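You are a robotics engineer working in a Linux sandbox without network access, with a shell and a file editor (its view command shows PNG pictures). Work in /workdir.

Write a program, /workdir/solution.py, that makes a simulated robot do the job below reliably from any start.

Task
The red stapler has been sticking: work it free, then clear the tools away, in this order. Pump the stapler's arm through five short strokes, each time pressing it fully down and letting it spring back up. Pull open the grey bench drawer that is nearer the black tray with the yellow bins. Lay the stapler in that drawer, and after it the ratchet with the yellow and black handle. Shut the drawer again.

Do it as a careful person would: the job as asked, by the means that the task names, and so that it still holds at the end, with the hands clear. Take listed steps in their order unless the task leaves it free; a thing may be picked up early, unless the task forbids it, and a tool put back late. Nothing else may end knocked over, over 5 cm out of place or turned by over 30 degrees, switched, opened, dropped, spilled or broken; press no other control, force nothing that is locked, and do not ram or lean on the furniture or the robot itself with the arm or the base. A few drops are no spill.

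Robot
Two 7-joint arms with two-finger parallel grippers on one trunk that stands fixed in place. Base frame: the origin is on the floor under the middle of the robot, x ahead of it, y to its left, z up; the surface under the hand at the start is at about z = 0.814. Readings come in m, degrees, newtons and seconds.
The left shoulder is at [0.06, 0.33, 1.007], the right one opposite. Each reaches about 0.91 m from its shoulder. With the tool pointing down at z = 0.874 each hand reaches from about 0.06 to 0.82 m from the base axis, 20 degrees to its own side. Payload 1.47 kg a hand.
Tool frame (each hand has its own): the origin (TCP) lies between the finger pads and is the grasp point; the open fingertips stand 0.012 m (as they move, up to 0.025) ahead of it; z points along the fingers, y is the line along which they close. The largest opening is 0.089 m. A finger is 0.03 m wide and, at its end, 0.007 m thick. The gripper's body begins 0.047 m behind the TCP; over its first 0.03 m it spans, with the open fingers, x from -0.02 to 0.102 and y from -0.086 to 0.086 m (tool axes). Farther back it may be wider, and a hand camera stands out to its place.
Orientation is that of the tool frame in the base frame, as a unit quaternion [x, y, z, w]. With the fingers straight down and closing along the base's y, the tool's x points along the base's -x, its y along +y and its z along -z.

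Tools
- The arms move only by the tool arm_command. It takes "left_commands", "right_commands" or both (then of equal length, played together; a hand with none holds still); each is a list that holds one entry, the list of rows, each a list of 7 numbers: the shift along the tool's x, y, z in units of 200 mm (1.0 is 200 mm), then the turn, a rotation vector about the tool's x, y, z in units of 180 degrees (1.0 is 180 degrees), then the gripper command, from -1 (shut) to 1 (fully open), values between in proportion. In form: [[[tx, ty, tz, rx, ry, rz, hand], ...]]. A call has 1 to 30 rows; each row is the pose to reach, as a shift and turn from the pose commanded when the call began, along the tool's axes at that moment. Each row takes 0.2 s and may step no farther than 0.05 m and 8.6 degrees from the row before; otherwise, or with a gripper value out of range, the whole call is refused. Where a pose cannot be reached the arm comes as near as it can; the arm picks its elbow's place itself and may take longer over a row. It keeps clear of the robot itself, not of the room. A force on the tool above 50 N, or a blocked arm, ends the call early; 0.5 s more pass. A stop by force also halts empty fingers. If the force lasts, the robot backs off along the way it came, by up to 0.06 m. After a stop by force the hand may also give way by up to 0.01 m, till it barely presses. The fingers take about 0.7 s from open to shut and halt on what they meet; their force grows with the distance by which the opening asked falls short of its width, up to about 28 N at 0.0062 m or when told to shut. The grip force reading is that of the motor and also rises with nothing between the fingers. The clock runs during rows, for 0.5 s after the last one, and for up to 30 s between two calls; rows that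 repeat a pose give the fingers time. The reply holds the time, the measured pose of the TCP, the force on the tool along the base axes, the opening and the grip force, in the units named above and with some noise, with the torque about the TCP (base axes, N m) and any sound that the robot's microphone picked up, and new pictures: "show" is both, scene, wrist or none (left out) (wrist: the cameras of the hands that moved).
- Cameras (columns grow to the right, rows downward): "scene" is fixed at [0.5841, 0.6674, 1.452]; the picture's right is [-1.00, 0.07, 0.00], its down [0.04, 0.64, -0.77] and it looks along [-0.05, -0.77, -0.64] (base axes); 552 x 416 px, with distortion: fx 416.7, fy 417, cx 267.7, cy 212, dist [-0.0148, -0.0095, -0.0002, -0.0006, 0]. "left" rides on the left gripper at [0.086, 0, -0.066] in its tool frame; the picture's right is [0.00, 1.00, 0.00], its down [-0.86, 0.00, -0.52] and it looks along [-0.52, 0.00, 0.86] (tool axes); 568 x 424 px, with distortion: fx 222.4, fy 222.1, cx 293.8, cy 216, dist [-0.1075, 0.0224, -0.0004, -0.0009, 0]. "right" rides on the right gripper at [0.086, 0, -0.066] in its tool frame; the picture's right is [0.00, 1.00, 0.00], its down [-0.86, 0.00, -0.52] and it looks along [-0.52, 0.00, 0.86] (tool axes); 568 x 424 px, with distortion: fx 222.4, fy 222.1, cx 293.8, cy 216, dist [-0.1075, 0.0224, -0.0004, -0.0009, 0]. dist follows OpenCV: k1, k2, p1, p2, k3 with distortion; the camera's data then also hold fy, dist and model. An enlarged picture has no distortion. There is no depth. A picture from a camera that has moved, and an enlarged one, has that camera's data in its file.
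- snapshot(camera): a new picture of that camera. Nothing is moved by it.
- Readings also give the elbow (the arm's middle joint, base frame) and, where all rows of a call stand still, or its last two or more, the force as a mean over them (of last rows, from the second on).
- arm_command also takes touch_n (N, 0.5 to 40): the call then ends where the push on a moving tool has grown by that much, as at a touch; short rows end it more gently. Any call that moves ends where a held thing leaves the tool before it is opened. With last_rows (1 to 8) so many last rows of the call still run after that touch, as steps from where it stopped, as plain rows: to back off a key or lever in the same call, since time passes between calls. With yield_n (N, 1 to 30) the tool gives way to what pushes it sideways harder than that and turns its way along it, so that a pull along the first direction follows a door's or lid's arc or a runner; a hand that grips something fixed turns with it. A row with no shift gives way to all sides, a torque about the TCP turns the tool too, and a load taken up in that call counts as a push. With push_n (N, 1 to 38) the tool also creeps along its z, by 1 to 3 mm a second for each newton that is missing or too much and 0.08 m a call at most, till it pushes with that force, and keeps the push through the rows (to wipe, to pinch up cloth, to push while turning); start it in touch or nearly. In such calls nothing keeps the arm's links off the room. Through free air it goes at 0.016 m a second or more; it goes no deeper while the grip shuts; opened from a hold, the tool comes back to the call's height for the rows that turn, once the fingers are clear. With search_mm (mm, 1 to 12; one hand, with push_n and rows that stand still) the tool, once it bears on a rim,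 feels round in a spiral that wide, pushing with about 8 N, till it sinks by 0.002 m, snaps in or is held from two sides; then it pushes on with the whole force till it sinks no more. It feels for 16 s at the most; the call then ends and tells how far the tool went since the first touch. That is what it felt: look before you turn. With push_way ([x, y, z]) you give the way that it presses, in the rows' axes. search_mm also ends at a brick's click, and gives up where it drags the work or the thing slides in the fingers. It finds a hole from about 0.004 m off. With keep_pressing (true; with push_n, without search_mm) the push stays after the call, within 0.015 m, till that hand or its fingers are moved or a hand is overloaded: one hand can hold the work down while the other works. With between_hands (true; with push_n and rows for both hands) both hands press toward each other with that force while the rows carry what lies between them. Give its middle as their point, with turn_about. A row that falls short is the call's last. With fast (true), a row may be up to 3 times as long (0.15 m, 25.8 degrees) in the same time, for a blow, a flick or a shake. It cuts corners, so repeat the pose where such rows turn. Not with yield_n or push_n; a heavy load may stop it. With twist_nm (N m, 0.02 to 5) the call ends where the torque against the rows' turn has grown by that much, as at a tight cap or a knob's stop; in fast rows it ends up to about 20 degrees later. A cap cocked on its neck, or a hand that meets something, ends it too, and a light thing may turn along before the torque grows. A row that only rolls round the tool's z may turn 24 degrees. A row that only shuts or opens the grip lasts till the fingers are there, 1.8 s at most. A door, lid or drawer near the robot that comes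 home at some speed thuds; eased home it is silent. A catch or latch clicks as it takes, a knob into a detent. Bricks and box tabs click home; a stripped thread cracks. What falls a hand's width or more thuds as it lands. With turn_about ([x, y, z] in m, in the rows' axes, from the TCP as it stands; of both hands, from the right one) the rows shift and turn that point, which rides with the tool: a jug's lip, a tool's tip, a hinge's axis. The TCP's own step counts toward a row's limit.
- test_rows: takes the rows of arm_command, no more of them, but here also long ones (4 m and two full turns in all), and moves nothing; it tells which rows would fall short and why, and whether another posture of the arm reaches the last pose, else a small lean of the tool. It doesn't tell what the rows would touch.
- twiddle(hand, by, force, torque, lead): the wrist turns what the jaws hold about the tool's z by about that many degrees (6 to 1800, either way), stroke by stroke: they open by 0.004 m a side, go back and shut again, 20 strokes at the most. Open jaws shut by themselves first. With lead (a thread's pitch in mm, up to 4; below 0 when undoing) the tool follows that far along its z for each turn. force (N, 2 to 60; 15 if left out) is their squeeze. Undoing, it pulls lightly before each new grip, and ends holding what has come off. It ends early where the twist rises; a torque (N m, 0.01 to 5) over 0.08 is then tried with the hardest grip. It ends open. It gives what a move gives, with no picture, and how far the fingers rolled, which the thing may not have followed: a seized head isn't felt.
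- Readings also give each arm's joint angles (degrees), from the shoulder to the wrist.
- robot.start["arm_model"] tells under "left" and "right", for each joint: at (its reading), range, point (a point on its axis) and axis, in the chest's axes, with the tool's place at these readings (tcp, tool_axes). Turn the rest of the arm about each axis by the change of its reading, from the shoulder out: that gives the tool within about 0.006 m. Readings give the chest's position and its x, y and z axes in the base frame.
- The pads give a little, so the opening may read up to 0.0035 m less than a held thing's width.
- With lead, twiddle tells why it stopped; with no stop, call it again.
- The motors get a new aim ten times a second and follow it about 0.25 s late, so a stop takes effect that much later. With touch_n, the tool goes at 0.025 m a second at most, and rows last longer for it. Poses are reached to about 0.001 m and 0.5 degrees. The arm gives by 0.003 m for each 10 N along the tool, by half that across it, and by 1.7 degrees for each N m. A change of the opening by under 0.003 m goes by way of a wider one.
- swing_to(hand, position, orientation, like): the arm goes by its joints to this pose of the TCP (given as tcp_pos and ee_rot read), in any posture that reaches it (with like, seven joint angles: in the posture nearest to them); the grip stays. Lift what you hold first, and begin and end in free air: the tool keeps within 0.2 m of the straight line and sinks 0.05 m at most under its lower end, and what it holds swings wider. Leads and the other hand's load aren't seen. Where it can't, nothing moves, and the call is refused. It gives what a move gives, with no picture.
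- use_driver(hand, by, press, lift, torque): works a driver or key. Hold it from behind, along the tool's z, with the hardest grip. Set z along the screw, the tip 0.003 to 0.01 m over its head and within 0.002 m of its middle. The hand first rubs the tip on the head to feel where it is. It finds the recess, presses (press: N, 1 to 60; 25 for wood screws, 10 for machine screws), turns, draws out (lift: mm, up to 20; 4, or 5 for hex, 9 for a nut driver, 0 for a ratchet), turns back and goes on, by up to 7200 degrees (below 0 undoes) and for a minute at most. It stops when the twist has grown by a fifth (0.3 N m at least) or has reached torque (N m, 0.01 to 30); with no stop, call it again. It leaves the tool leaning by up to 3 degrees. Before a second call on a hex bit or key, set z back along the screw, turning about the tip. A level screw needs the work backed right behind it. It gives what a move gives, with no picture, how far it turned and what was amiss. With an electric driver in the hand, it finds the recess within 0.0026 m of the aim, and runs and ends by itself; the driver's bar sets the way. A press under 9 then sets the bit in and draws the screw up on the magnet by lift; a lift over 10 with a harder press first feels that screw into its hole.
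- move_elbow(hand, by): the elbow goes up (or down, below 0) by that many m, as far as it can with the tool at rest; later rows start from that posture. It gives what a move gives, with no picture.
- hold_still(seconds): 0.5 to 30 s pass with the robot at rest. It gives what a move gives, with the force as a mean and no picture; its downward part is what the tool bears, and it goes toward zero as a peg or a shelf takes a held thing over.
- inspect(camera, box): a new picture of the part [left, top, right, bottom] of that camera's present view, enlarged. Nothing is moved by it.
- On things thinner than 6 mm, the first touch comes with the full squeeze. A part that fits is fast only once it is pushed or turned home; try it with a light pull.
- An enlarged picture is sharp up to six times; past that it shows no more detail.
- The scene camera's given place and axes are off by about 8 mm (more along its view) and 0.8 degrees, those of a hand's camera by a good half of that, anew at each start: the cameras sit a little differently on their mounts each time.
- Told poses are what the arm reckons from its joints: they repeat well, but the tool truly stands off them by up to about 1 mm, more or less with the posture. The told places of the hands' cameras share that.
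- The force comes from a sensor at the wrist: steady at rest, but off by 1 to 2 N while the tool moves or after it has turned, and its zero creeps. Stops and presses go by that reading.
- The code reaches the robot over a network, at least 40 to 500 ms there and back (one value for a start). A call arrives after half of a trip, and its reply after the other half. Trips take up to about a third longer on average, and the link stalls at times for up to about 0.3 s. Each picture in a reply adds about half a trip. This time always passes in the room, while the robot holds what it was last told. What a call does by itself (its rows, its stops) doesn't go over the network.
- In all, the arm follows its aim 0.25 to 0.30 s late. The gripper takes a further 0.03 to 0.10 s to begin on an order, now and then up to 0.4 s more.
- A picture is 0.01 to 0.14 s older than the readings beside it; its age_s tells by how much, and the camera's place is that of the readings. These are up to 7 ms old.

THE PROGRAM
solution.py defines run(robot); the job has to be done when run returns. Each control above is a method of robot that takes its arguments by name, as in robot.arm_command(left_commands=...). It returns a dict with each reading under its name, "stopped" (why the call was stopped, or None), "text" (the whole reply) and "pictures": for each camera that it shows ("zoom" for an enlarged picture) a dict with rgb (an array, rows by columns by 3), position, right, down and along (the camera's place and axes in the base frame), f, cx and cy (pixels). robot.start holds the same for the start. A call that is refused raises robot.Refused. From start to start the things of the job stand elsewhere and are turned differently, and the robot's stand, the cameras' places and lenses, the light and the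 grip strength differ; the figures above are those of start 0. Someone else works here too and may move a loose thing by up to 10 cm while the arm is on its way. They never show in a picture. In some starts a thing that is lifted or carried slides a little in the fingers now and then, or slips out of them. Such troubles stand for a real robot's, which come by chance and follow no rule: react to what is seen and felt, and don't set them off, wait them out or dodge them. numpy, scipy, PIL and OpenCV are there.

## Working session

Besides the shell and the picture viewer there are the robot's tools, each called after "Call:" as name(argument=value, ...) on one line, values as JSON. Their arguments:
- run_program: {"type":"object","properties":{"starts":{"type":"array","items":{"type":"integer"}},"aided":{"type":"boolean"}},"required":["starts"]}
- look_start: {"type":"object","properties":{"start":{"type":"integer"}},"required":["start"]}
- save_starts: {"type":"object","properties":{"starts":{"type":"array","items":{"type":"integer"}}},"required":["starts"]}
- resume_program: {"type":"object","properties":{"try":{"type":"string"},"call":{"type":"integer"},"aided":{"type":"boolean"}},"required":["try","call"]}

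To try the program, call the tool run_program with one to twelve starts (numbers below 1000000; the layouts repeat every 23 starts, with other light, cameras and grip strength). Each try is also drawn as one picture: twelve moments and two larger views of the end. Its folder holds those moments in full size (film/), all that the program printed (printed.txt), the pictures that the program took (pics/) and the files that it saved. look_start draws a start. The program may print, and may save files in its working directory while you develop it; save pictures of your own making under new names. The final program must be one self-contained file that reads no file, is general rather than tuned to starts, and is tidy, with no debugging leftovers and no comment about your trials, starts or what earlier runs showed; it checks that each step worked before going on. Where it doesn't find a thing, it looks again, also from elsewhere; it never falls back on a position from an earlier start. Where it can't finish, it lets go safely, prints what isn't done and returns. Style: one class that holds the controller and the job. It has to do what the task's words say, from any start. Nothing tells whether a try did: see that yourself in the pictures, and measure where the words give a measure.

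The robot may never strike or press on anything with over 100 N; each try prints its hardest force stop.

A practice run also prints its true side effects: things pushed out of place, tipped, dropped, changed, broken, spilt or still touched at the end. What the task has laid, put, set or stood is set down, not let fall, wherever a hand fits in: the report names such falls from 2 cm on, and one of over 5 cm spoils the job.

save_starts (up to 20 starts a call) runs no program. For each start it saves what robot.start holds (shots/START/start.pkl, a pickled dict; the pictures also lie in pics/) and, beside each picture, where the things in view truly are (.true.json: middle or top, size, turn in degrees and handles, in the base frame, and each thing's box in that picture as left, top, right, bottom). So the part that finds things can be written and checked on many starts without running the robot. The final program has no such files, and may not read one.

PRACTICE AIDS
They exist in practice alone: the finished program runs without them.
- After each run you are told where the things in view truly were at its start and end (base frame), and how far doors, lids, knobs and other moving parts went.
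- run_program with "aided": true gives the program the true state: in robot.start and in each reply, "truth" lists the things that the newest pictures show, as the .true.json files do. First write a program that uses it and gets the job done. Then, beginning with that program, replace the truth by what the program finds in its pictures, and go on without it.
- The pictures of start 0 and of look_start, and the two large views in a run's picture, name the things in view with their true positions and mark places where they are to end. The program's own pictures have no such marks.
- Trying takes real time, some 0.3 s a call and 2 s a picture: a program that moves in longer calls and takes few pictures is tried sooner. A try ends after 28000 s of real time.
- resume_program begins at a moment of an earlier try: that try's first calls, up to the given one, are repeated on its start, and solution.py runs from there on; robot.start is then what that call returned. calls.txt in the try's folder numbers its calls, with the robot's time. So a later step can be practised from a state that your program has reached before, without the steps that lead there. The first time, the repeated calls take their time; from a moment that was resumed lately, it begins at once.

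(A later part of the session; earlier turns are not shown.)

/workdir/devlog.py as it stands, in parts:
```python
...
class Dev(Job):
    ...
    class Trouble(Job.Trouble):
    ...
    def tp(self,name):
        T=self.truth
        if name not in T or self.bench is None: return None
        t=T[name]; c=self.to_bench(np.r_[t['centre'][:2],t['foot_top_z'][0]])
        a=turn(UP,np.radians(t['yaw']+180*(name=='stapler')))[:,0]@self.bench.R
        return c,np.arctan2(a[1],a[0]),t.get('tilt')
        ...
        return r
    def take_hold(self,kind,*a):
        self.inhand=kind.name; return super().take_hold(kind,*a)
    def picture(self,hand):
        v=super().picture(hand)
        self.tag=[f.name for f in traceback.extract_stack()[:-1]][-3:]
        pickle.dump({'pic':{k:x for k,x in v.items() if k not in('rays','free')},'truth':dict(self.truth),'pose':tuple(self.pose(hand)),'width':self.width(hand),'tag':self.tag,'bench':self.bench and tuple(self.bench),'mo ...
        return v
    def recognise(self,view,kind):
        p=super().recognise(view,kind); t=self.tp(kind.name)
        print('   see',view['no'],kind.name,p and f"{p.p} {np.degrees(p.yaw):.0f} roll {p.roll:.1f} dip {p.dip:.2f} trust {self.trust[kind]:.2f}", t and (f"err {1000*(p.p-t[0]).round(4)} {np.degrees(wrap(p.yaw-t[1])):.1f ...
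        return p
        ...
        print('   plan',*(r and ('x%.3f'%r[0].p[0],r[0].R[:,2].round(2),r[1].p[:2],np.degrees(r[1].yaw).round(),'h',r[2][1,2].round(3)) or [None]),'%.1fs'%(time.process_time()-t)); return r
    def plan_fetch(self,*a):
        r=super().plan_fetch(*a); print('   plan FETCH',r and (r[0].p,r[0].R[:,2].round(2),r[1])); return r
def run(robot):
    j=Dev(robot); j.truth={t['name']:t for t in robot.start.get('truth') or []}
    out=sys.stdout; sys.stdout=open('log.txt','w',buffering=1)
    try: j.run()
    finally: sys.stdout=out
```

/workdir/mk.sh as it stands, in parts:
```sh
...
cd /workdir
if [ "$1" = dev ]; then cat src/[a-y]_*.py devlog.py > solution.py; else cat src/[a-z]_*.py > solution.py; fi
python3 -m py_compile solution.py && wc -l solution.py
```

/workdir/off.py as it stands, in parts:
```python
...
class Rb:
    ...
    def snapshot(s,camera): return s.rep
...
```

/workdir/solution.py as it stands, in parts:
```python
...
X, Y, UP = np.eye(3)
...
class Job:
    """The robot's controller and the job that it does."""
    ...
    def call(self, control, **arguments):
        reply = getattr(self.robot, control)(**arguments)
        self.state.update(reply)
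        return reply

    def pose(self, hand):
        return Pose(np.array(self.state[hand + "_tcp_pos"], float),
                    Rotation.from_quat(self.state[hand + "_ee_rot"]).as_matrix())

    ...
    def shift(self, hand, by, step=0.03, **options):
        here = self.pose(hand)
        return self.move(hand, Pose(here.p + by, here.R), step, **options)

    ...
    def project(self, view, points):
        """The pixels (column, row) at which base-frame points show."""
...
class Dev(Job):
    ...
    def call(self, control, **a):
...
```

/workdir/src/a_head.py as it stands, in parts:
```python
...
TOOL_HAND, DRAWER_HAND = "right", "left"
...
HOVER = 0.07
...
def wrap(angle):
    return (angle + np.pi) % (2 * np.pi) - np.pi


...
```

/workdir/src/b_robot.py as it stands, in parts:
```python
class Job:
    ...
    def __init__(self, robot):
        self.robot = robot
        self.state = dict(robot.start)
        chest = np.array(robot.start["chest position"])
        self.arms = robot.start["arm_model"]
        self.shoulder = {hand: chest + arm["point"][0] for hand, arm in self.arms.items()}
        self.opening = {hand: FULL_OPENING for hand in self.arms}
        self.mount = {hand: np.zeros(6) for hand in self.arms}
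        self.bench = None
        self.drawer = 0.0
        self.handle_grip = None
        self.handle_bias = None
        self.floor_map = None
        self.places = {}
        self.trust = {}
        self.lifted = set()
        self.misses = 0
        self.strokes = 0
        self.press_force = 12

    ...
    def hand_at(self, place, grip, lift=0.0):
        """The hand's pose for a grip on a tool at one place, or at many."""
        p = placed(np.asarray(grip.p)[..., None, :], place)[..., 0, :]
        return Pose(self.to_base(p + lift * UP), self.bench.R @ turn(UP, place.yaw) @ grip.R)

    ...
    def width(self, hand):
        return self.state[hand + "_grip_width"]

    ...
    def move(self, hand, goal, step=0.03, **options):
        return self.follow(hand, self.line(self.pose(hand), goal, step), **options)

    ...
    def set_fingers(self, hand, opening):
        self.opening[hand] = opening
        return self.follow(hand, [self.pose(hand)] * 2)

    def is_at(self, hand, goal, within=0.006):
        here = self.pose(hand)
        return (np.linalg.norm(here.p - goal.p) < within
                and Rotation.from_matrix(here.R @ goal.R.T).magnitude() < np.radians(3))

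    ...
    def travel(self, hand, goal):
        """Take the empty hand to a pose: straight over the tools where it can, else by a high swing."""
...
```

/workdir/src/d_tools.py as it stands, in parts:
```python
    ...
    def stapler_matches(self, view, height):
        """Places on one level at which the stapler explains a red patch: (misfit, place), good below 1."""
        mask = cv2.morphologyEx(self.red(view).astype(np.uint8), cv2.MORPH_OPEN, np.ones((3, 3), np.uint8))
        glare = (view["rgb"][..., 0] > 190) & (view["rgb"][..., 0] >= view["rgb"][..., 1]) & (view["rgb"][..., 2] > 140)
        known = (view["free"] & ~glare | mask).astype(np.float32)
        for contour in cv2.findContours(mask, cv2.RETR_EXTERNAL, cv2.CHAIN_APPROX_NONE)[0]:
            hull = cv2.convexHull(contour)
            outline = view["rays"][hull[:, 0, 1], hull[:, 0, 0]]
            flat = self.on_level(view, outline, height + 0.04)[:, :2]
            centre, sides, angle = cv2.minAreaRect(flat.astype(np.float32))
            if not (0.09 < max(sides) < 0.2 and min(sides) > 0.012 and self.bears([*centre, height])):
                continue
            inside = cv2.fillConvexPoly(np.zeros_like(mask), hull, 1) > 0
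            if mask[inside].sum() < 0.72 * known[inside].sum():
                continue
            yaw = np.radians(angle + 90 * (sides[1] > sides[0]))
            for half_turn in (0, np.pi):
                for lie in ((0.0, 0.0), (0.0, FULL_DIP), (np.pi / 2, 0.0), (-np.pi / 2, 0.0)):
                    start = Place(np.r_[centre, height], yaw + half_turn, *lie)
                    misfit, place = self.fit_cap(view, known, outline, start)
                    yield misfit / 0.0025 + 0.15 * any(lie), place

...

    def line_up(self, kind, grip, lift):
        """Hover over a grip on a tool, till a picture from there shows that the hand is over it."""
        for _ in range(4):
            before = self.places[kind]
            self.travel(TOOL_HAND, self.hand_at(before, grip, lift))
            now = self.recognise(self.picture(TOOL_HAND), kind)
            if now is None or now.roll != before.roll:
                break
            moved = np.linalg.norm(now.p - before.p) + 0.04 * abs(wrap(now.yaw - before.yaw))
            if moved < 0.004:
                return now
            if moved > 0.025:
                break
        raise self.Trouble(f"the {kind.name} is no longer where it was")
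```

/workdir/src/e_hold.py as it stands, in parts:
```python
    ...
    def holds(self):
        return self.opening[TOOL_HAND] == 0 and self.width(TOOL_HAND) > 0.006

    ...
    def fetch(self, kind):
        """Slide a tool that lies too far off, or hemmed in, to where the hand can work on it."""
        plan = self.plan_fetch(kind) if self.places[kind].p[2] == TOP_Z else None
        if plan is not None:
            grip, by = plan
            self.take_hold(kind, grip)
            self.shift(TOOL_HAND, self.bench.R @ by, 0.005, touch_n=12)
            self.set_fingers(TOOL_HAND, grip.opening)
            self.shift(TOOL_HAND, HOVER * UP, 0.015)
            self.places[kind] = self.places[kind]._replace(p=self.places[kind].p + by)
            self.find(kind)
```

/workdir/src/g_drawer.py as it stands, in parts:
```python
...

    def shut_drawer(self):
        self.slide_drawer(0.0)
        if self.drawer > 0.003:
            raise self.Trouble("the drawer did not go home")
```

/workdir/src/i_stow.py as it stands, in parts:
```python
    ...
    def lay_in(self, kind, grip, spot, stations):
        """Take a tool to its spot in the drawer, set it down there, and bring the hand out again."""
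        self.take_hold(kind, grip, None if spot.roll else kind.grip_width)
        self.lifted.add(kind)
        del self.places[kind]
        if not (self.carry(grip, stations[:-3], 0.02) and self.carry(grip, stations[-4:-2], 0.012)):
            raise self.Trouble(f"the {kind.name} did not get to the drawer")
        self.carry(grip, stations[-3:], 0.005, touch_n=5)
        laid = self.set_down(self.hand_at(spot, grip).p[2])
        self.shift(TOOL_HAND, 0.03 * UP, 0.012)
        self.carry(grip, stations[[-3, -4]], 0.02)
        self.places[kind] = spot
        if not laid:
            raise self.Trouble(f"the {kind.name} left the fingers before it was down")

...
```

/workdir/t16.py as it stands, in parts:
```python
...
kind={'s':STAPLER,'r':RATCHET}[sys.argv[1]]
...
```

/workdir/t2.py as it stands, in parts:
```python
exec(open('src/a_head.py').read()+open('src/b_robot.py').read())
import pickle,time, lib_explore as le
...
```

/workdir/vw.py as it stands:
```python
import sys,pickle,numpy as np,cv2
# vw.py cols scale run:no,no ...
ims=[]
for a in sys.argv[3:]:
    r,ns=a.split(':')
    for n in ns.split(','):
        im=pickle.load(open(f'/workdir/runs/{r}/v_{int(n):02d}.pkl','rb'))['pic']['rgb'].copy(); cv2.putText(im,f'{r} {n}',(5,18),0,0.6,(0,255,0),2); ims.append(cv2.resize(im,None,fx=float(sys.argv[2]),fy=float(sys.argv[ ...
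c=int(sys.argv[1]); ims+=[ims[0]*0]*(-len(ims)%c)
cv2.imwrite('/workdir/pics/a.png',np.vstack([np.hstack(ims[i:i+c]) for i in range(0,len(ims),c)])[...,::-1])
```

```bash
cd /workdir && python3 - <<'E'
s=open('src/d_tools.py').read()
s=s.replace("height + 0.04)[:, :2]","height + 0.045)[:, :2]").replace("0.09 < max(sides) < 0.2 and","0.075 < max(sides) < 0.26 and")
a=s.index("    def line_up(")
s=s[:a]+'''    def line_up(self, kind, grip, lift):
        """Hover over a grip on a tool, till a picture from there shows that the hand is over it.

        If the tool doesn't show from there, it has to be seen a second time at that place from elsewhere."""
        for _ in range(4):
            before = self.places[kind]
            self.travel(TOOL_HAND, self.hand_at(before, grip, lift))
            now = self.recognise(self.picture(TOOL_HAND), kind)
            if apart(now, before) < 0.004:
                return now
            if apart(now, before) > 0.025:
                break
        if now is None and apart(self.hidden_at, before) < 0.005:
            return before
        self.hidden_at = before
        raise self.Trouble(f"the {kind.name} is no longer where it was")

'''
open('src/d_tools.py','w').write(s)
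s=open('src/a_head.py').read()
s=s.rstrip('\n')+'''


def apart(a, b):
    """How far a tool has moved between two places; infinite if it has rolled or the first is unknown."""
    if a is None or a.roll != b.roll:
        return np.inf
    return np.linalg.norm(a.p - b.p) + 0.04 * abs(wrap(a.yaw - b.yaw))


'''
open('src/a_head.py','w').write(s)
s=open('src/b_robot.py').read()
s=s.replace("        self.lifted = set()\n","        self.hidden_at = None\n        self.lifted = set()\n")
open('src/b_robot.py','w').write(s)
s=open('src/i_stow.py').read()
import re
s=re.sub(r'\bapart\b','gaps',s)
open('src/i_stow.py','w').write(s)
s=open('src/e_hold.py').read()
a=s.index("    def take_hold("); b=s.index("    def plan_fetch(")
s=s[:a]+'''    def holds_well(self, kind, place):
        """Whether the fingers have found the right width, and the tool has not been moved along between them."""
        now = self.recognise(self.picture(TOOL_HAND), kind) or place
        return ((place.roll or abs(self.width(TOOL_HAND) - kind.grip_width) < 0.007)
                and np.linalg.norm(now.p - place.p) < 0.015 * (1 + self.misses))

    def take_hold(self, kind, grip, to_carry):
        """Bring the fingers down round a tool and shut them on it."""
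        self.set_fingers(TOOL_HAND, grip.opening)
        place = self.line_up(kind, grip, HOVER)
        goal = self.hand_at(place, grip)
        self.move(TOOL_HAND, goal, 0.005, touch_n=5)
        if self.is_at(TOOL_HAND, goal):
            self.set_fingers(TOOL_HAND, 0.0)
            if self.holds() and (not to_carry or self.holds_well(kind, place)):
                self.places[kind], self.misses = place, 0
                return
            self.set_fingers(TOOL_HAND, grip.opening)
        self.misses += 1
        self.move(TOOL_HAND, self.hand_at(place, grip, HOVER), 0.015)
        raise self.Trouble(f"the fingers did not get round the {kind.name}")

'''+s[b:]
s=s.replace("self.take_hold(kind, grip)","self.take_hold(kind, grip, to_carry=False)")
open('src/e_hold.py','w').write(s)
s=open('src/i_stow.py').read()
s=s.replace("self.take_hold(kind, grip, None if spot.roll else kind.grip_width)","self.take_hold(kind, grip, to_carry=True)")
open('src/i_stow.py','w').write(s)
s=open('devlog.py').read()
s=s.replace("def take_hold(self,kind,*a):\n        self.inhand=kind.name; return super().take_hold(kind,*a)","def take_hold(self,kind,*a,**k):\n        self.inhand=kind.name; return super().take_hold(kind,*a,**k)")
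s=s.replace("print('   see',view['no'],","print('   see',view['no'],self.tag[-1],")
s=s.replace("def run(robot):",'''    def shut_drawer(self):
        if self.truth: print('END',self.strokes,*[f"{k} {self.tp(k)[0].round(3)} tilt {self.tp(k)[2]}" for k in('stapler','ratchet')])
        super().shut_drawer()
def run(robot):''')
open('devlog.py','w').write(s)
E
grep -n "gaps" src/i_stow.py | head -20
cat > rep.sh <<'E'
#!/bin/bash
# brief report of runs: ./rep.sh 008
python3 - $1 <<'P'
import sys,re,glob,os
for d in sorted(glob.glob(f'runs/{sys.argv[1]}_*')):
    o=[];st=[]
    L=open(d+'/printed.txt').read().splitlines()
    if L: o.append('PRINTED '+' '.join(L)[:300])
    for l in open(d+'/log.txt') if os.path.exists(d+'/log.txt') else []:
        l=re.sub(r' [MqF]\[[^]]*\]','',l); l=re.sub(r'(\.\d{3})\d+',r'\1',l.strip()); l=re.sub(' +',' ',l)
        if re.match('stroke [0-9-]',l): st.append(round(1000*float(l[7:])))
        elif l.startswith('!!') or l.startswith('END') or 'FETCH' in l: o.append(l.replace('TROUBLE the ','')[:130])
        elif l.startswith('plan'): o.append(' '.join(l.split()[-3:-1]))
        elif 'left the tool' in l: o.append('SLIP '+' '.join(l.split()[:9]))
        elif l.startswith('see'):
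            w=l.split()
            if 'err' in w:
                e=[abs(float(x)) for x in re.findall(r'-?\d+\.\d*',l.split('err')[1])]
                if max(e)>6 or 'roll 0.0 dip 0.00' not in l: o.append(f'ERR v{w[1]} {w[2]} {w[3][:2]} '+l.split('err')[1]+(' lie' if 'roll 0.0 dip 0.00' not in l else ''))
            elif w[4]=='None' and int(w[1])>3: o.append(f'miss v{w[1]} {w[2]} {w[3][:2]}')
    print(d[5:],st,'; '.join(o)[:1100])
P
E
./mk.sh dev; python3 t12.py 009_start43:5,7; python3 t16.py s 009 | tail
```

```text
25:        gaps = MAP_CELL * (ndimage.distance_transform_edt(~taken) - ndimage.distance_transform_edt(taken))
26:        return np.where(ndimage.binary_dilation(known, iterations=5), gaps, np.minimum(gaps, 0.009))
51:        gaps = self.floor_map[cells[..., 1], cells[..., 0]]
53:            gaps = np.minimum(gaps, 3 * (self.distance_to(other, points) - 0.012))
54:        return spots, 20 * (np.maximum(1 - gaps / 0.012, 0) ** 2).mean(axis=1) + tight[fits]
87:            gaps = np.linalg.norm(spines[:, :, None] - spine(kind, option[2]), axis=-1).min(axis=(1, 2))
88:            return option[0] + (costs + 400 * np.maximum(0.07 - gaps, 0)).min()
108:            gaps = [self.distance_to(other, placed(body, way)).min(axis=1) for other in self.places.keys() - {kind}]
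109:            if any(gap.min() < min(0.015, gap[0], gap[-1]) for gap in gaps):
1234 solution.py
009_start43 5 [('0.16', [-1.0, -1.0], 0, 0.0, 0.0), ('2.21', [-1.0, -0.0], 179, 0.0, np.float64(0.2)), ('2.39', [-2.0, 1.0], -1, 0.0, np.float64(0.2))]
009_start43 7 [('0.14', [-1.0, -1.0], 0, 0.0, 0.0), ('2.18', [-1.0, -1.0], 179, 0.0, np.float64(0.2)), ('2.41', [-2.0, 1.0], -1, 0.0, np.float64(0.2))]
MISS 009_start25 18 ['look_closely', 'look_at'] vis 1.00 [-0.12    0.0499  0.649 ] [np.float64(4.88), np.float64(5.44)]
MISS 009_start25 19 ['take_hold', 'line_up'] vis 1.00 [-0.12    0.0499  0.649 ] [np.float64(1.85), np.float64(2.59)]
MISS 009_start25 20 ['look_closely', 'look_at'] vis 1.00 [-0.12    0.0499  0.649 ] [np.float64(1.88), np.float64(2.04)]
MISS 009_start25 21 ['take_hold', 'line_up'] vis 1.00 [-0.12    0.0499  0.649 ] [np.float64(2.09), np.float64(2.74)]
ERR 009_start27 19 ['take_hold', 'line_up'] vis 0.18 [-14.3  -5.3   5.7] 0.0 0.0 0.649 0
ERR 009_start33 17 ['look_closely', 'look_at'] vis 1.00 [ -3.2   0.7 178.5] 0.0 0.0 0.648 7
ERR 009_start33 18 ['look_closely', 'look_at'] vis 1.00 [ 40.8 -14.7 167.6] 0.0 0.0 0.648 7
ERR 009_start44 18 ['look_closely', 'look_at'] vis 0.79 [  -8.2    1.9 -170.4] 0.0 0.0 0.649 0
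0 28 [ 0.0582  0.1325 -0.3269] [1.1985 1.2808 0.7654]
1 42 [ 0.5752 -0.075   0.1814] [0.8533 1.1728 0.4878]
```

Call:
run_program(starts=[43,28,29,30,31,32,34,35], aided=true)

```text
start 43: the program ran to its end; ended at 542 s after 288 calls; force stops 0; side effects: none; picture: runs/010_start43/film.png
truly, at the start (base frame, m): stapler arm middle [0.882, -0.09, 0.867], turned to -0.0 degrees (shut 0.0, open 9.0); right bench drawer middle [0.706, 0.081, 0.679], slid to 0.0 (shut 0.0, open 0.36); stapler middle [0.883, -0.09, 0.842], turned 171.0 degrees; ratchet middle [0.805, -0.188, 0.842], turned -10.0 degrees; scale power key middle [0.622, 0.04, 0.869], slid to -0.0 (shut 0.0, open 0.002); tare key middle [0.622, 0.0, 0.869], slid to -0.0 (shut 0.0, open 0.002); parts scale middle [0.725, 0.115, 0.863], turned -90.0 degrees
truly, at the end (base frame, m): stapler arm middle [0.516, 0.102, 0.69], turned to -0.0 degrees (shut 0.0, open 9.0); right bench drawer middle [0.461, 0.081, 0.679], slid to 0.2454 (shut 0.0, open 0.36); stapler middle [0.517, 0.101, 0.665], turned 149.0 degrees; bench drawer2 top [0.552, 0.081, 0.649], turned -90.0 degrees; ratchet middle [0.4, -0.017, 0.665], turned -75.0 degrees; nut middle [0.63, 0.523, 0.844], turned 25.0 degrees; nut middle [0.652, 0.565, 0.844], turned -21.0 degrees; nut middle [0.658, 0.532, 0.844], turned 2.0 degrees; nut middle [0.664, 0.504, 0.844], turned -90.0 degrees; steel parts dish middle [0.66, 0.535, 0.847], turned -90.0 degrees; nut middle [0.686, 0.519, 0.844], turned -67.0 degrees; nut middle [0.69, 0.546, 0.844], turned -44.0 degrees
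truly, parts that move: stapler arm turns from 0 (shut) to 9 (open) degrees: -0 at the start, -0 to 0.5 on the way, -0 at the end; right bench drawer slides from 0 (shut) to 360 (open) mm: 0 at the start, 0 to 245.5 on the way, 245.4 at the end; scale power key slides from 0 (shut) to 2 (open) mm: -0 at the start, -0 to -0 on the way, -0 at the end; tare key slides from 0 (shut) to 2 (open) mm: -0 at the start, -0 to -0 on the way, -0 at the end; print key slides from 0 (shut) to 2 (open) mm: -0 at the start, -0 to -0 on the way, -0 at the end; remote power key slides from 0 (shut) to 2 (open) mm: -0 at the start, -0 to -0 on the way, -0 at the end; down key slides from 0 (shut) to 2 (open) mm: -0 at the start, -0 to -0 on the way, -0 at the end; lift key slides from 0 (shut) to 2 (open) mm: -0 at the start, -0 to -0 on the way, -0 at the end

start 28: the program ran to its end; ended at 256 s after 110 calls; force stops 0; side effects: none; picture: runs/010_start28/film.png
truly, at the start (base frame, m): stapler arm middle [0.631, -0.367, 0.867], turned to -0.0 degrees (shut 0.0, open 9.0); right bench drawer middle [0.91, -0.088, 0.679], slid to 0.0 (shut 0.0, open 0.36); stapler middle [0.632, -0.366, 0.842], turned -122.0 degrees; ratchet middle [0.757, -0.467, 0.842], turned 146.0 degrees; parts bin middle [0.414, -0.674, 0.877], turned -134.0 degrees; parts bin middle [0.533, -0.556, 0.877], turned -135.0 degrees
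truly, at the end (base frame, m): stapler arm middle [0.909, -0.251, 0.69], turned to -0.0 degrees (shut 0.0, open 9.0); right bench drawer middle [0.91, -0.088, 0.679], slid to 0.0 (shut 0.0, open 0.36); ratchet middle [0.796, -0.11, 0.665], turned -120.0 degrees; parts bin middle [0.414, -0.674, 0.877], turned -134.0 degrees; parts bin middle [0.533, -0.556, 0.877], turned -135.0 degrees
truly, parts that move: stapler arm turns from 0 (shut) to 9 (open) degrees: -0 at the start, -0 to 7.2 on the way, -0 at the end; right bench drawer slides from 0 (shut) to 360 (open) mm: 0 at the start, 0 to 346.2 on the way, 0 at the end; tare key slides from 0 (shut) to 2 (open) mm: -0 at the start, -0 to -0 on the way, -0 at the end; scale power key slides from 0 (shut) to 2 (open) mm: -0 at the start, -0 to -0 on the way, -0 at the end

start 29: the program ran to its end; ended at 218 s after 102 calls; force stops 0; side effects: none; picture: runs/010_start29/film.png
truly, at the start (base frame, m): stapler arm middle [0.655, -0.266, 0.867], turned to -0.0 degrees (shut 0.0, open 9.0); right bench drawer middle [0.839, -0.018, 0.679], slid to 0.0 (shut 0.0, open 0.36); stapler middle [0.656, -0.266, 0.842], turned -174.0 degrees; ratchet middle [0.554, -0.21, 0.842], turned 50.0 degrees; parts bin middle [0.343, -0.603, 0.877], turned -134.0 degrees; parts bin middle [0.462, -0.486, 0.877], turned -135.0 degrees; tare key middle [0.723, -0.016, 0.869], slid to -0.0 (shut 0.0, open 0.002)
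truly, at the end (base frame, m): stapler arm middle [0.84, -0.16, 0.69], turned to -0.0 degrees (shut 0.0, open 9.0); right bench drawer middle [0.839, -0.018, 0.679], slid to -0.0 (shut 0.0, open 0.36); parts bin middle [0.343, -0.603, 0.877], turned -134.0 degrees; parts bin middle [0.462, -0.486, 0.877], turned -135.0 degrees
truly, parts that move: stapler arm turns from 0 (shut) to 9 (open) degrees: -0 at the start, -0 to -0 on the way, -0 at the end; right bench drawer slides from 0 (shut) to 360 (open) mm: 0 at the start, 0 to 344.3 on the way, -0 at the end; tare key slides from 0 (shut) to 2 (open) mm: -0 at the start, -0 to -0 on the way, -0 at the end; remote power key slides from 0 (shut) to 2 (open) mm: -0 at the start, -0 to -0 on the way, -0 at the end; down key slides from 0 (shut) to 2 (open) mm: -0 at the start, -0 to -0 on the way, -0 at the end; scale power key slides from 0 (shut) to 2 (open) mm: -0 at the start, -0 to -0 on the way, -0 at the end; lift key slides from 0 (shut) to 2 (open) mm: -0 at the start, -0 to -0 on the way, -0 at the end; come key slides from 0 (shut) to 2 (open) mm: -0 at the start, -0 to -0 on the way, -0 at the end

start 30: the program ran to its end; ended at 219 s after 102 calls; force stops 0; side effects: none; picture: runs/010_start30/film.png
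truly, at the start (base frame, m): stapler arm middle [0.749, -0.349, 0.867], turned to -0.0 degrees (shut 0.0, open 9.0); right bench drawer middle [0.839, -0.088, 0.679], slid to 0.0 (shut 0.0, open 0.36); stapler middle [0.75, -0.35, 0.842], turned 139.0 degrees; ratchet middle [0.656, -0.401, 0.842], turned 137.0 degrees; parts bin middle [0.462, -0.556, 0.877], turned -135.0 degrees
truly, at the end (base frame, m): right bench drawer middle [0.839, -0.088, 0.679], slid to -0.0 (shut 0.0, open 0.36); parts bin middle [0.462, -0.556, 0.877], turned -135.0 degrees; parts bin middle [0.343, -0.674, 0.877], turned -134.0 degrees
truly, parts that move: stapler arm turns from 0 (shut) to 9 (open) degrees: -0 at the start, -0 to -0 on the way, -0 at the end; right bench drawer slides from 0 (shut) to 360 (open) mm: 0 at the start, 0 to 347 on the way, -0 at the end; tare key slides from 0 (shut) to 2 (open) mm: -0 at the start, -0 to -0 on the way, -0 at the end; scale power key slides from 0 (shut) to 2 (open) mm: -0 at the start, -0 to -0 on the way, -0 at the end; remote power key slides from 0 (shut) to 2 (open) mm: -0 at the start, -0 to -0 on the way, -0 at the end; down key slides from 0 (shut) to 2 (open) mm: -0 at the start, -0 to -0 on the way, -0 at the end; lift key slides from 0 (shut) to 2 (open) mm: -0 at the start, -0 to -0 on the way, -0 at the end; come key slides from 0 (shut) to 2 (open) mm: -0 at the start, -0 to -0 on the way, -0 at the end

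start 31: the program ran to its end; ended at 236 s after 103 calls; force stops 0; side effects: none; picture: runs/010_start31/film.png
truly, at the start (base frame, m): stapler arm middle [0.735, -0.183, 0.867], turned to -0.0 degrees (shut 0.0, open 9.0); right bench drawer middle [0.91, 0.053, 0.679], slid to 0.0 (shut 0.0, open 0.36); stapler middle [0.734, -0.182, 0.842], turned -12.0 degrees; ratchet middle [0.611, -0.222, 0.842], turned 150.0 degrees; parts bin middle [0.533, -0.415, 0.877], turned -135.0 degrees; parts bin middle [0.414, -0.532, 0.877], turned -134.0 degrees
truly, at the end (base frame, m): stapler arm middle [0.899, -0.074, 0.69], turned to -0.0 degrees (shut 0.0, open 9.0); right bench drawer middle [0.91, 0.053, 0.679], slid to -0.0 (shut 0.0, open 0.36); ratchet middle [0.797, 0.024, 0.665], turned -119.0 degrees; parts bin middle [0.414, -0.532, 0.877], turned -134.0 degrees; parts bin middle [0.533, -0.415, 0.877], turned -135.0 degrees
truly, parts that move: stapler arm turns from 0 (shut) to 9 (open) degrees: -0 at the start, -0 to -0 on the way, -0 at the end; right bench drawer slides from 0 (shut) to 360 (open) mm: 0 at the start, 0 to 344.5 on the way, -0 at the end; tare key slides from 0 (shut) to 2 (open) mm: -0 at the start, -0 to -0 on the way, -0 at the end; remote power key slides from 0 (shut) to 2 (open) mm: -0 at the start, -0 to -0 on the way, -0 at the end; scale power key slides from 0 (shut) to 2 (open) mm: -0 at the start, -0 to -0 on the way, -0 at the end; down key slides from 0 (shut) to 2 (open) mm: -0 at the start, -0 to -0 on the way, -0 at the end; lift key slides from 0 (shut) to 2 (open) mm: -0 at the start, -0 to -0 on the way, -0 at the end; come key slides from 0 (shut) to 2 (open) mm: -0 at the start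, -0 to -0 on the way, -0 at the end

start 32: the program ran to its end; ended at 218 s after 102 calls; force stops 0; side effects: none; picture: runs/010_start32/film.png
truly, at the start (base frame, m): stapler arm middle [0.605, -0.173, 0.867], turned to -0.0 degrees (shut 0.0, open 9.0); right bench drawer middle [0.875, 0.018, 0.679], slid to 0.0 (shut 0.0, open 0.36); stapler middle [0.605, -0.172, 0.842], turned -64.0 degrees; ratchet middle [0.723, -0.414, 0.842], turned -56.0 degrees; parts bin middle [0.497, -0.45, 0.877], turned -135.0 degrees
truly, at the end (base frame, m): right bench drawer middle [0.875, 0.018, 0.679], slid to 0.0 (shut 0.0, open 0.36); ratchet middle [0.759, -0.008, 0.665], turned -119.0 degrees; parts bin middle [0.378, -0.568, 0.877], turned -134.0 degrees; parts bin middle [0.497, -0.45, 0.877], turned -135.0 degrees
truly, parts that move: stapler arm turns from 0 (shut) to 9 (open) degrees: -0 at the start, -0 to -0 on the way, -0 at the end; right bench drawer slides from 0 (shut) to 360 (open) mm: 0 at the start, 0 to 347.1 on the way, 0 at the end; tare key slides from 0 (shut) to 2 (open) mm: -0 at the start, -0 to -0 on the way, -0 at the end; scale power key slides from 0 (shut) to 2 (open) mm: -0 at the start, -0 to -0 on the way, -0 at the end; down key slides from 0 (shut) to 2 (open) mm: -0 at the start, -0 to -0 on the way, -0 at the end; lift key slides from 0 (shut) to 2 (open) mm: -0 at the start, -0 to -0 on the way, -0 at the end; come key slides from 0 (shut) to 2 (open) mm: -0 at the start, -0 to -0 on the way, -0 at the end

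start 34: the program ran to its end; ended at 266 s after 104 calls; force stops 0; side effects: none; picture: runs/010_start34/film.png
truly, at the start (base frame, m): stapler arm middle [0.821, -0.157, 0.867], turned to -0.0 degrees (shut 0.0, open 9.0); right bench drawer middle [0.945, 0.018, 0.679], slid to 0.0 (shut 0.0, open 0.36); stapler middle [0.822, -0.158, 0.842], turned 154.0 degrees; ratchet middle [0.71, -0.293, 0.842], turned 162.0 degrees; parts bin middle [0.449, -0.568, 0.877], turned -134.0 degrees; parts bin middle [0.568, -0.45, 0.877], turned -135.0 degrees
truly, at the end (base frame, m): stapler arm middle [0.942, -0.121, 0.69], turned to -0.0 degrees (shut 0.0, open 9.0); right bench drawer middle [0.945, 0.018, 0.679], slid to 0.0 (shut 0.0, open 0.36); ratchet middle [0.831, -0.008, 0.665], turned -120.0 degrees; parts bin middle [0.449, -0.568, 0.877], turned -134.0 degrees; parts bin middle [0.568, -0.45, 0.877], turned -135.0 degrees
truly, parts that move: stapler arm turns from 0 (shut) to 9 (open) degrees: -0 at the start, -0 to -0 on the way, -0 at the end; right bench drawer slides from 0 (shut) to 360 (open) mm: 0 at the start, 0 to 347.1 on the way, 0 at the end; tare key slides from 0 (shut) to 2 (open) mm: -0 at the start, -0 to -0 on the way, -0 at the end; scale power key slides from 0 (shut) to 2 (open) mm: -0 at the start, -0 to -0 on the way, -0 at the end; remote power key slides from 0 (shut) to 2 (open) mm: -0 at the start, -0 to -0 on the way, -0 at the end; down key slides from 0 (shut) to 2 (open) mm: -0 at the start, -0 to -0 on the way, -0 at the end; lift key slides from 0 (shut) to 2 (open) mm: -0 at the start, -0 to -0 on the way, -0 at the end; come key slides from 0 (shut) to 2 (open) mm: -0 at the start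, -0 to -0 on the way, -0 at the end

start 35: the program ran to its end; ended at 258 s after 116 calls; force stops 0; side effects: none; picture: runs/010_start35/film.png
truly, at the start (base frame, m): stapler arm middle [0.847, -0.164, 0.867], turned to -0.0 degrees (shut 0.0, open 9.0); right bench drawer middle [0.945, 0.018, 0.679], slid to 0.0 (shut 0.0, open 0.36); stapler middle [0.848, -0.165, 0.842], turned 151.0 degrees; ratchet middle [0.633, -0.201, 0.842], turned 29.0 degrees; parts bin middle [0.568, -0.45, 0.877], turned -135.0 degrees
truly, at the end (base frame, m): stapler arm middle [0.965, -0.115, 0.69], turned to -0.0 degrees (shut 0.0, open 9.0); right bench drawer middle [0.945, 0.018, 0.679], slid to -0.0 (shut 0.0, open 0.36); ratchet middle [0.83, -0.007, 0.665], turned 60.0 degrees; parts bin middle [0.449, -0.568, 0.877], turned -134.0 degrees; parts bin middle [0.568, -0.45, 0.877], turned -135.0 degrees
truly, parts that move: stapler arm turns from 0 (shut) to 9 (open) degrees: -0 at the start, -0 to -0 on the way, -0 at the end; right bench drawer slides from 0 (shut) to 360 (open) mm: 0 at the start, 0 to 346.6 on the way, -0 at the end; tare key slides from 0 (shut) to 2 (open) mm: -0 at the start, -0 to -0 on the way, -0 at the end; scale power key slides from 0 (shut) to 2 (open) mm: -0 at the start, -0 to -0 on the way, -0 at the end; remote power key slides from 0 (shut) to 2 (open) mm: -0 at the start, -0 to -0 on the way, -0 at the end; down key slides from 0 (shut) to 2 (open) mm: -0 at the start, -0 to -0 on the way, -0 at the end; lift key slides from 0 (shut) to 2 (open) mm: -0 at the start, -0 to -0 on the way, -0 at the end; come key slides from 0 (shut) to 2 (open) mm: -0 at the start, -0 to -0 on the way, -0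 at the end
```

```bash
cd /workdir && ./rep.sh 010
```

```text
010_start28 [14, 14, 15, 15, 14] h 0.871; h 0.871; ERR v21 holds_well ra  [1. 0.9 0. ] -7.1; END 5 stapler [-0.114 0.034 0.649] tilt 0 ratchet [-0.097 0.212 0.649] tilt 0
010_start29 [14, 15, 15, 14, 14] ERR v2 look_at st  [-2.6 -1.2 0. ] -1.5 lie; h 0.896; h 0.871; END 5 stapler [-0.099 0.044 0.649] tilt 0 ratchet [-0.1 0.204 0.649] tilt 0
010_start30 [15, 17, 16, 15, 16] h 0.871; h 0.871; END 5 stapler [-0.121 0.036 0.649] tilt 0 ratchet [0.041 0.036 0.649] tilt 0
010_start31 [13, 14, 15, 13, 14] h 0.871; ERR v17 holds_well st  [-0.4 -2.5 0. ] 0.7 lie; h 0.871; END 5 stapler [-0.099 0.065 0.649] tilt 0 ratchet [-0.101 0.205 0.649] tilt 0
010_start32 [14, 14, 15, 13, 14] h 0.871; h 0.871; END 5 stapler [-0.101 0.05 0.649] tilt 0 ratchet [-0.1 0.21 0.649] tilt 0
010_start34 [17, 17, 17, 18, 17] h 0.871; h 0.871; END 5 stapler [-0.099 0.051 0.649] tilt 0 ratchet [-0.099 0.211 0.649] tilt 0
010_start35 [17, 17, 17, 17, 18] h 0.871; h 0.871; miss v21 holds_well ra; SLIP 79 t172.8 r lay_in/carry n30 [-0.289 -0.114 0.900] w0.0; !! ratchet did not get to the drawer; h 0.871; miss v25 holds_well ra; END 5 stapler [-0.078 0.036 0.649] tilt 0 ratchet [-0.098 0.209 0.649] tilt 0
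010_start43 [16, 17, 17, 18, 17] plan FETCH (array([-0.026, -0.002 , 0.033]), array([ 0.5 , 0.15, -0.85]), array([0. , 0.13, 0. ])); !! fingers did not get round the stapler; plan FETCH (array([-0.026, -0.002 , 0.033]), array([ 0.5 , 0.15, -0.85]), array([0. , 0.13, 0. ])); !! fingers did not get round the stapler; plan FETCH (array([-0.026, -0.002 , 0.033]), array([ 0.5 , 0.15, -0.85]), array([0. , 0.13, 0. ])); !! fingers did not get round the stapler; plan FETCH (array([-0.026, -0.002 , 0.033]), array([ 0.5 , 0.15, -0.85]), array([0. , 0.13, 0. ])); !! fingers did not get round the stapler; plan FETCH (array([-0.026, -0.002 , 0.033]), array([ 0.5 , 0.15, -0.85]), array([0. , 0.13, 0. ])); !! fingers did not get round the stapler; plan FETCH (array([-0.026, -0.002 , 0.033]), array([ 0.5 , 0.15, -0.85]), array([0. , 0.13, 0. ])); h 0.871; miss v30 holds_well st; ERR v31 look_at st  [2.2 2.5 0. ] 0.6 lie; h 0.871; miss v34 holds_well ra; END 5 stapler [ 0.019 -0.011 0.649] tilt 0 ratchet [-0.099 0.106 0.649] tilt 0; !! drawer did not go home; END 5 stapler [ 0.019 -0.011 0.649] tilt 0 ratchet [-0.099 0.106 0.649] ti
```

```bash
cd /workdir && grep -A16 "FETCH" runs/010_start43/log.txt | head -18 | cut -c1-200; echo; grep -A24 "^END" runs/010_start43/log.txt | head -26 | cut -c1-220
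```

```text
   plan FETCH (array([-0.0266, -0.002 ,  0.0332]), array([ 0.5 ,  0.15, -0.85]), array([0.  , 0.13, 0.  ]))
12 t28.1 r take_hold/set_fingers n2 [-0.2871 -0.316   0.9407] F[0.5, -0.4, 1.1] M[-0.02, 0.12, 0.07] w0.0661 q[-3, 53, 4, 55, 49, 59, -56] 
      in hand [ 14.   1. 163.] tilt 0 z [0.826, 0.858] arm -0.0 gf 0.1
13 t29.1 r line_up/travel n1 [-0.2871 -0.316   0.9407] F[0.4, -0.5, 1.1] M[-0.01, 0.12, 0.07] w0.0661 q[-3, 53, 4, 55, 49, 59, -56] 
14 t30.8 r line_up/travel n4 [-0.287  -0.3162  1.0356] F[0.5, -0.5, 1.3] M[-0.03, 0.13, 0.09] w0.0661 q[-3, 53, 3, 42, 45, 69, -45] 
15 t33.8 r travel/swing n0 [-0.1777 -0.3213  1.0357] F[0.6, -0.4, -0.2] M[0.01, 0.05, 0.03] w0.0661 q[19, 52, -3, 40, -4, 57, -149] 
16 t35.5 r line_up/travel n4 [-0.1695 -0.3493  0.9293] F[0.5, -0.4, -0.3] M[0.02, 0.04, 0.04] w0.0661 q[19, 66, -2, 33, -5, 50, -147] 
17 t36.5 r line_up/travel n1 [-0.1686 -0.3499  0.9299] F[0.5, -0.5, 0.0] M[0.03, 0.05, 0.05] w0.0661 q[19, 66, -2, 32, -5, 51, -148] 
   see 5 line_up stapler [-0.1732 -0.3786  0.826 ] -99 roll 0.0 dip 0.00 trust 0.60 err [-0.8 -1.2  0. ] -0.1
19 t40.9 r take_hold/take_hold n15 [-0.1719 -0.3522  0.8657] F[0.6, -0.8, 0.1] M[0.06, 0.05, 0.03] w0.0655 q[18, 68, -2, 40, -6, 42, -147] STOP stopped in row 15 (right hand): touch
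      in hand [-10.  -1.  33.] tilt 0 z [0.826, 0.858] arm -0.0 gf 0.1
20 t42.9 r take_hold/take_hold n5 [-0.1697 -0.3516  0.9301] F[-0.3, -0.1, 0.0] M[0.01, -0.01, 0.0] w0.0661 q[18, 69, -1, 28, -6, 52, -148] 
      in hand [ 21. -14.  88.] tilt 0 z [0.826, 0.858] arm -0.0 gf 0.0
!! TROUBLE the fingers did not get round the stapler
21 t44.1 r look_at/travel n1 [-0.1728 -0.3419  0.9299] F[0.1, 0.0, 0.4] M[0.01, 0.03, 0.02] w0.0661 q[18, 60, -1, 44, -6, 45, -147] 
22 t45.7 r look_at/travel n4 [-0.178  -0.3224  1.0356] F[0.2, 0.0, 0.0] M[0.01, 0.02, 0.0] w0.0661 q[18, 53, 0, 38, -6, 58, -148] 
23 t48.6 r travel/swing n0 [-0.2879 -0.3146  1.036 ] F[0.0, -0.1, 1.4] M[-0.06, 0.07, 0.0] w0.0661 q[-4, 51, 5, 45, 44, 67, -45] 
--

END 5 stapler [ 0.019 -0.011  0.649] tilt 0 ratchet [-0.099  0.106  0.649] tilt 0
197 t408.4 r park/travel n16 [-0.6021  0.1753  1.1073] F[-0.5, 0.4, 0.2] M[-0.02, -0.07, -0.02] w0.0887 q[4, -33, -27, 120, -14, 90, 15] 
198 t411.6 l travel/swing n0 [-0.0255  0.2829  1.0361] F[-0.1, -0.2, 0.0] M[0.03, 0.0, 0.0] w0.0324 q[80, -41, 2, 147, -35, 72, 3] 
199 t413.2 l face_handle/travel n4 [-0.0246  0.2831  0.9256] F[-0.2, 0.2, -0.4] M[-0.01, -0.05, -0.02] w0.0324 q[77, -34, 2, 160, -42, 55, 15] 
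200 t415.2 l face_handle/travel n6 [-0.0255  0.283   0.7543] F[-0.2, 0.0, -0.5] M[-0.01, -0.06, -0.01] w0.0324 q[65, 3, 7, 159, -82, 34, 58] 
   handle 36 None 0.000500000000000056 was 0.244864557947157 true 0.2454
202 t417.7 l face_handle/travel n6 [-0.0247  0.2831  0.9259] F[-0.1, 0.5, 0.0] M[-0.06, -0.01, -0.04] w0.0324 q[76, -34, 3, 160, -41, 54, 13] 
203 t419.3 l face_handle/travel n4 [-0.026   0.2837  1.0359] F[-0.2, 0.0, 0.0] M[0.0, -0.03, -0.01] w0.0324 q[78, -41, 3, 147, -34, 71, 1] 
204 t420.4 l travel/swing n0 [-0.0249  0.3055  1.036 ] F[0.1, 0.0, -0.3] M[0.01, -0.02, -0.01] w0.0324 q[85, -41, 2, 147, -34, 75, 6] 
205 t422.0 l face_handle/travel n4 [-0.0251  0.3052  0.9256] F[0.2, -0.3, 0.3] M[0.04, 0.05, 0.01] w0.0324 q[82, -34, 2, 160, -41, 58, 18] 
206 t423.8 l face_handle/travel n5 [-0.0253  0.3062  0.787 ] F[-0.4, 0.3, 0.4] M[-0.03, 0.0, -0.03] w0.0324 q[72, -7, 7, 163, -68, 37, 49] 
   handle 37 0.2468645579471571 0.000500000000000056 was 0.244864557947157 true 0.2454
208 t425.5 l shut_drawer/slide_drawer n3 [-0.0259  0.2773  0.7473] F[-0.2, 0.0, 0.1] M[0.0, -0.02, -0.02] w0.0324 q[67, 5, 4, 158, -85, 33, 61] 
209 t426.5 l shut_drawer/slide_drawer n11 [-0.0256  0.2774  0.7474] F[0.3, -0.1, -0.3] M[0.02, 0.01, 0.01] w0.0324 q[67, 5, 4, 158, -85, 33, 61] 
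210 t428.1 l slide_drawer/set_fingers n2 [-0.0256  0.2775  0.7474] F[0.0, -0.1, -0.1] M[0.01, -0.01, 0.0] w0.0 q[67, 5, 4, 158, -85, 33, 61] 
211 t429.7 l slide_drawer/set_fingers n2 [-0.0256  0.2774  0.7474] F[0.1, -0.5, 0.2] M[0.06, 0.03, 0.04] w0.032 q[67, 5, 4, 158, -85, 33, 61] 
212 t431.5 l slide_drawer/shift n5 [-0.0247  0.3118  0.7966] F[0.7, -0.1, 0.3] M[0.01, 0.12, 0.01] w0.032 q[72, -10, 8, 164, -64, 37, 46] 
213 t433.2 l face_handle/travel n5 [-0.0248  0.3121  0.9251] F[0.3, 0.1, 0.2] M[-0.01, 0.07, -0.01] w0.032 q[82, -35, 4, 161, -39, 57, 17] 
214 t434.8 l face_handle/travel n4 [-0.0252  0.3118  1.0372] F[0.2, -0.2, 0.1] M[0.01, 0.03, 0.02] w0.032 q[84, -42, 4, 147, -33, 75, 6] 
215 t435.9 l travel/swing n0 [-0.0252  0.2825  1.0356] F[0.3, 0.0, 0.0] M[0.0, 0.02, 0.01] w0.032 q[80, -41, 2, 148, -35, 71, 2] 
216 t437.5 l face_handle/travel n4 [-0.0243  0.2828  0.9256] F[0.3, 0.3, -0.4] M[-0.01, 0.01, -0.01] w0.032 q[77, -34, 2, 160, -42, 55, 15] 
217 t439.5 l face_handle/travel n6 [-0.0258  0.2825  0.7552] F[-0.3, 0.0, -0.4] M[0.01, -0.07, 0.0] w0.032 q[65, 3, 7, 159, -82, 34, 59] 
   handle 38 None 0.000500000000000056 was 0.244864557947157 true 0.2454
219 t441.8 l face_handle/travel n6 [-0.0255  0.282   0.926 ] F[-0.3, -0.1, 0.1] M[0.01, -0.03, 0.01] w0.032 q[76, -34, 3, 160, -42, 54, 14] 
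220 t443.5 l face_handle/travel n4 [-0.0254  0.2829  1.0359] F[0.0, 0.1, 0.4] M[0.0, 0.03, 0.0] w0.032 q[78, -41, 3, 148, -34, 71, 2] 
--
```

```bash
cd /workdir && grep -E "open_drawer|handle|slide_drawer" runs/010_start43/log.txt | head -22 | cut -c1-200 | sed 's/ M\[[^]]*\]//'; sed -n 208,210p runs/010_start43/calls.txt | cut -c1-400; python3 vw.py 3 0.9 010_start43:36,37,5; ls runs/010_start43/film
```

```text
126 t240.7 l face_handle/set_fingers n2 [0.4379 0.1756 1.107 ] F[-3.4, 4.9, -1.7] w0.0317 q[-37, -28, 1, 120, 1, 88, -2] 
127 t246.2 l face_handle/travel n22 [-0.0257  0.0379  0.7537] F[-2.8, 3.4, -1.3] w0.0317 q[-17, 35, 55, 134, -108, 44, 33] 
   handle 23 0.000500000000000056 None was 0.0 true 0.0
129 t247.6 l open_drawer/slide_drawer n1 [-0.0249  0.0261  0.738 ] F[-2.7, 3.1, -1.2] w0.0317 q[-15, 39, 52, 132, -111, 45, 33] 
130 t250.2 l open_drawer/slide_drawer n9 [-0.024   0.004   0.7046] F[0.0, -0.4, -0.7] w0.0317 q[-13, 46, 48, 127, -116, 45, 34] 
131 t251.6 l slide_drawer/set_fingers n2 [-0.0239  0.003   0.7054] F[2.4, 0.2, 2.1] w0.0115 q[-13, 46, 48, 127, -116, 45, 34] 
132 t257.7 l open_drawer/slide_drawer n27 [-0.0234  0.2483  0.7053] F[4.2, 3.7, 5.2] w0.0115 q[-1, 38, 63, 154, -107, 63, 64] 
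133 t259.9 l slide_drawer/set_fingers n2 [-0.0234  0.2484  0.7053] F[0.5, -0.2, -0.2] w0.0324 q[-1, 38, 63, 154, -107, 63, 64] 
134 t261.1 l slide_drawer/shift n4 [-0.0246  0.2574  0.7152] F[0.0, 0.2, -0.4] w0.0324 q[-2, 35, 66, 156, -105, 62, 64] 
135 t263.5 l face_handle/travel n8 [-0.0259  0.258   0.9256] F[-0.3, -0.4, -0.9] w0.0324 q[-50, 48, 133, 156, -69, 82, 30] 
136 t265.0 l face_handle/travel n4 [-0.0246  0.2574  1.0363] F[-0.3, -0.4, -0.6] w0.0324 q[-51, 52, 146, 144, -60, 95, 20] 
138 t270.7 l face_handle/travel n4 [-0.0245  0.2819  0.9258] F[0.1, 0.1, -0.3] w0.0324 q[77, -34, 2, 160, -43, 54, 15] 
139 t272.7 l face_handle/travel n6 [-0.0259  0.2825  0.7534] F[0.4, 0.3, -0.4] w0.0324 q[65, 4, 7, 159, -82, 34, 59] 
   handle 24 None 0.000500000000000056 was 0.244864557947157 true 0.2455
141 t275.2 l face_handle/travel n6 [-0.0245  0.2826  0.9268] F[-0.5, -0.6, -0.4] w0.0324 q[76, -34, 3, 160, -42, 54, 14] 
142 t276.8 l face_handle/travel n4 [-0.0263  0.2819  1.0362] F[-0.1, 0.1, -0.6] w0.0324 q[78, -41, 3, 147, -35, 71, 2] 
144 t279.5 l face_handle/travel n4 [-0.0247  0.3062  0.9263] F[0.0, 0.1, -0.3] w0.0324 q[82, -34, 2, 160, -40, 58, 18] 
145 t281.3 l face_handle/travel n5 [-0.0256  0.306   0.7862] F[0.3, -0.3, -0.5] w0.0324 q[72, -6, 7, 163, -67, 37, 49] 
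   handle 25 0.2468645579471571 0.000500000000000056 was 0.244864557947157 true 0.2455
199 t413.2 l face_handle/travel n4 [-0.0246  0.2831  0.9256] F[-0.2, 0.2, -0.4] w0.0324 q[77, -34, 2, 160, -42, 55, 15] 
200 t415.2 l face_handle/travel n6 [-0.0255  0.283   0.7543] F[-0.2, 0.0, -0.5] w0.0324 q[65, 3, 7, 159, -82, 34, 58] 
   handle 36 None 0.000500000000000056 was 0.244864557947157 true 0.2454
208 425.5 s arm_command
209 426.5 s arm_command
210 428.1 s arm_command
00_0s.png
01_28s.png
02_55s.png
03_79s.png
04_105s.png
05_134s.png
06_181s.png
07_227s.png
08_280s.png
09_352s.png
10_443s.png
11_542s.png
```

View /workdir/pics/a.png

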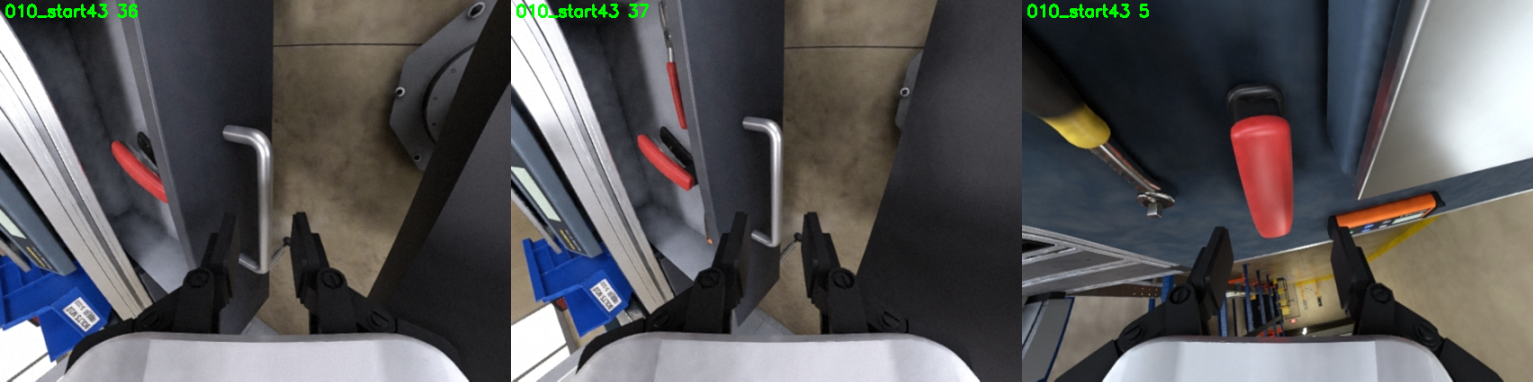

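```bash
cd /workdir && cat src/[a-y]_*.py > solution.py && cat >> solution.py <<'E'
def run(robot):
    j=Job(robot); h='right'; j.opening[h]=0.066
    def rd(t):
        r=j.call('hold_still',seconds=1.0); print(t,j.pose(h).p,r['right_force'],r['right_wrist_torque'],j.width(h)); return np.array(r['right_force']),np.array(r['right_wrist_torque'])
    j.shift(h,-0.05*UP,0.01); f0,m0=rd('free')
    j.shift(h,-0.025*UP,0.002,touch_n=3); rd('touch')
    j.shift(h,-0.003*UP,0.001); f,m=rd('press'); R=j.pose(h).R
    print('tool F',(f-f0)@R,'M',(m-m0)@R,'R',R)
    cv2.imwrite('w.png',j.picture(h)['rgb'][...,::-1])
    v=robot.snapshot(camera='scene')['pictures']['scene']; v['hand']='left'; c=j.project(v,j.pose(h).p+0.04*UP)
    z=robot.inspect(camera='scene',box=[int(c[0]-60),int(c[1]-45),int(c[0]+60),int(c[1]+45)])['pictures']['zoom']; cv2.imwrite('z.png',z['rgb'][...,::-1])
E
```

```text
(no output)
```

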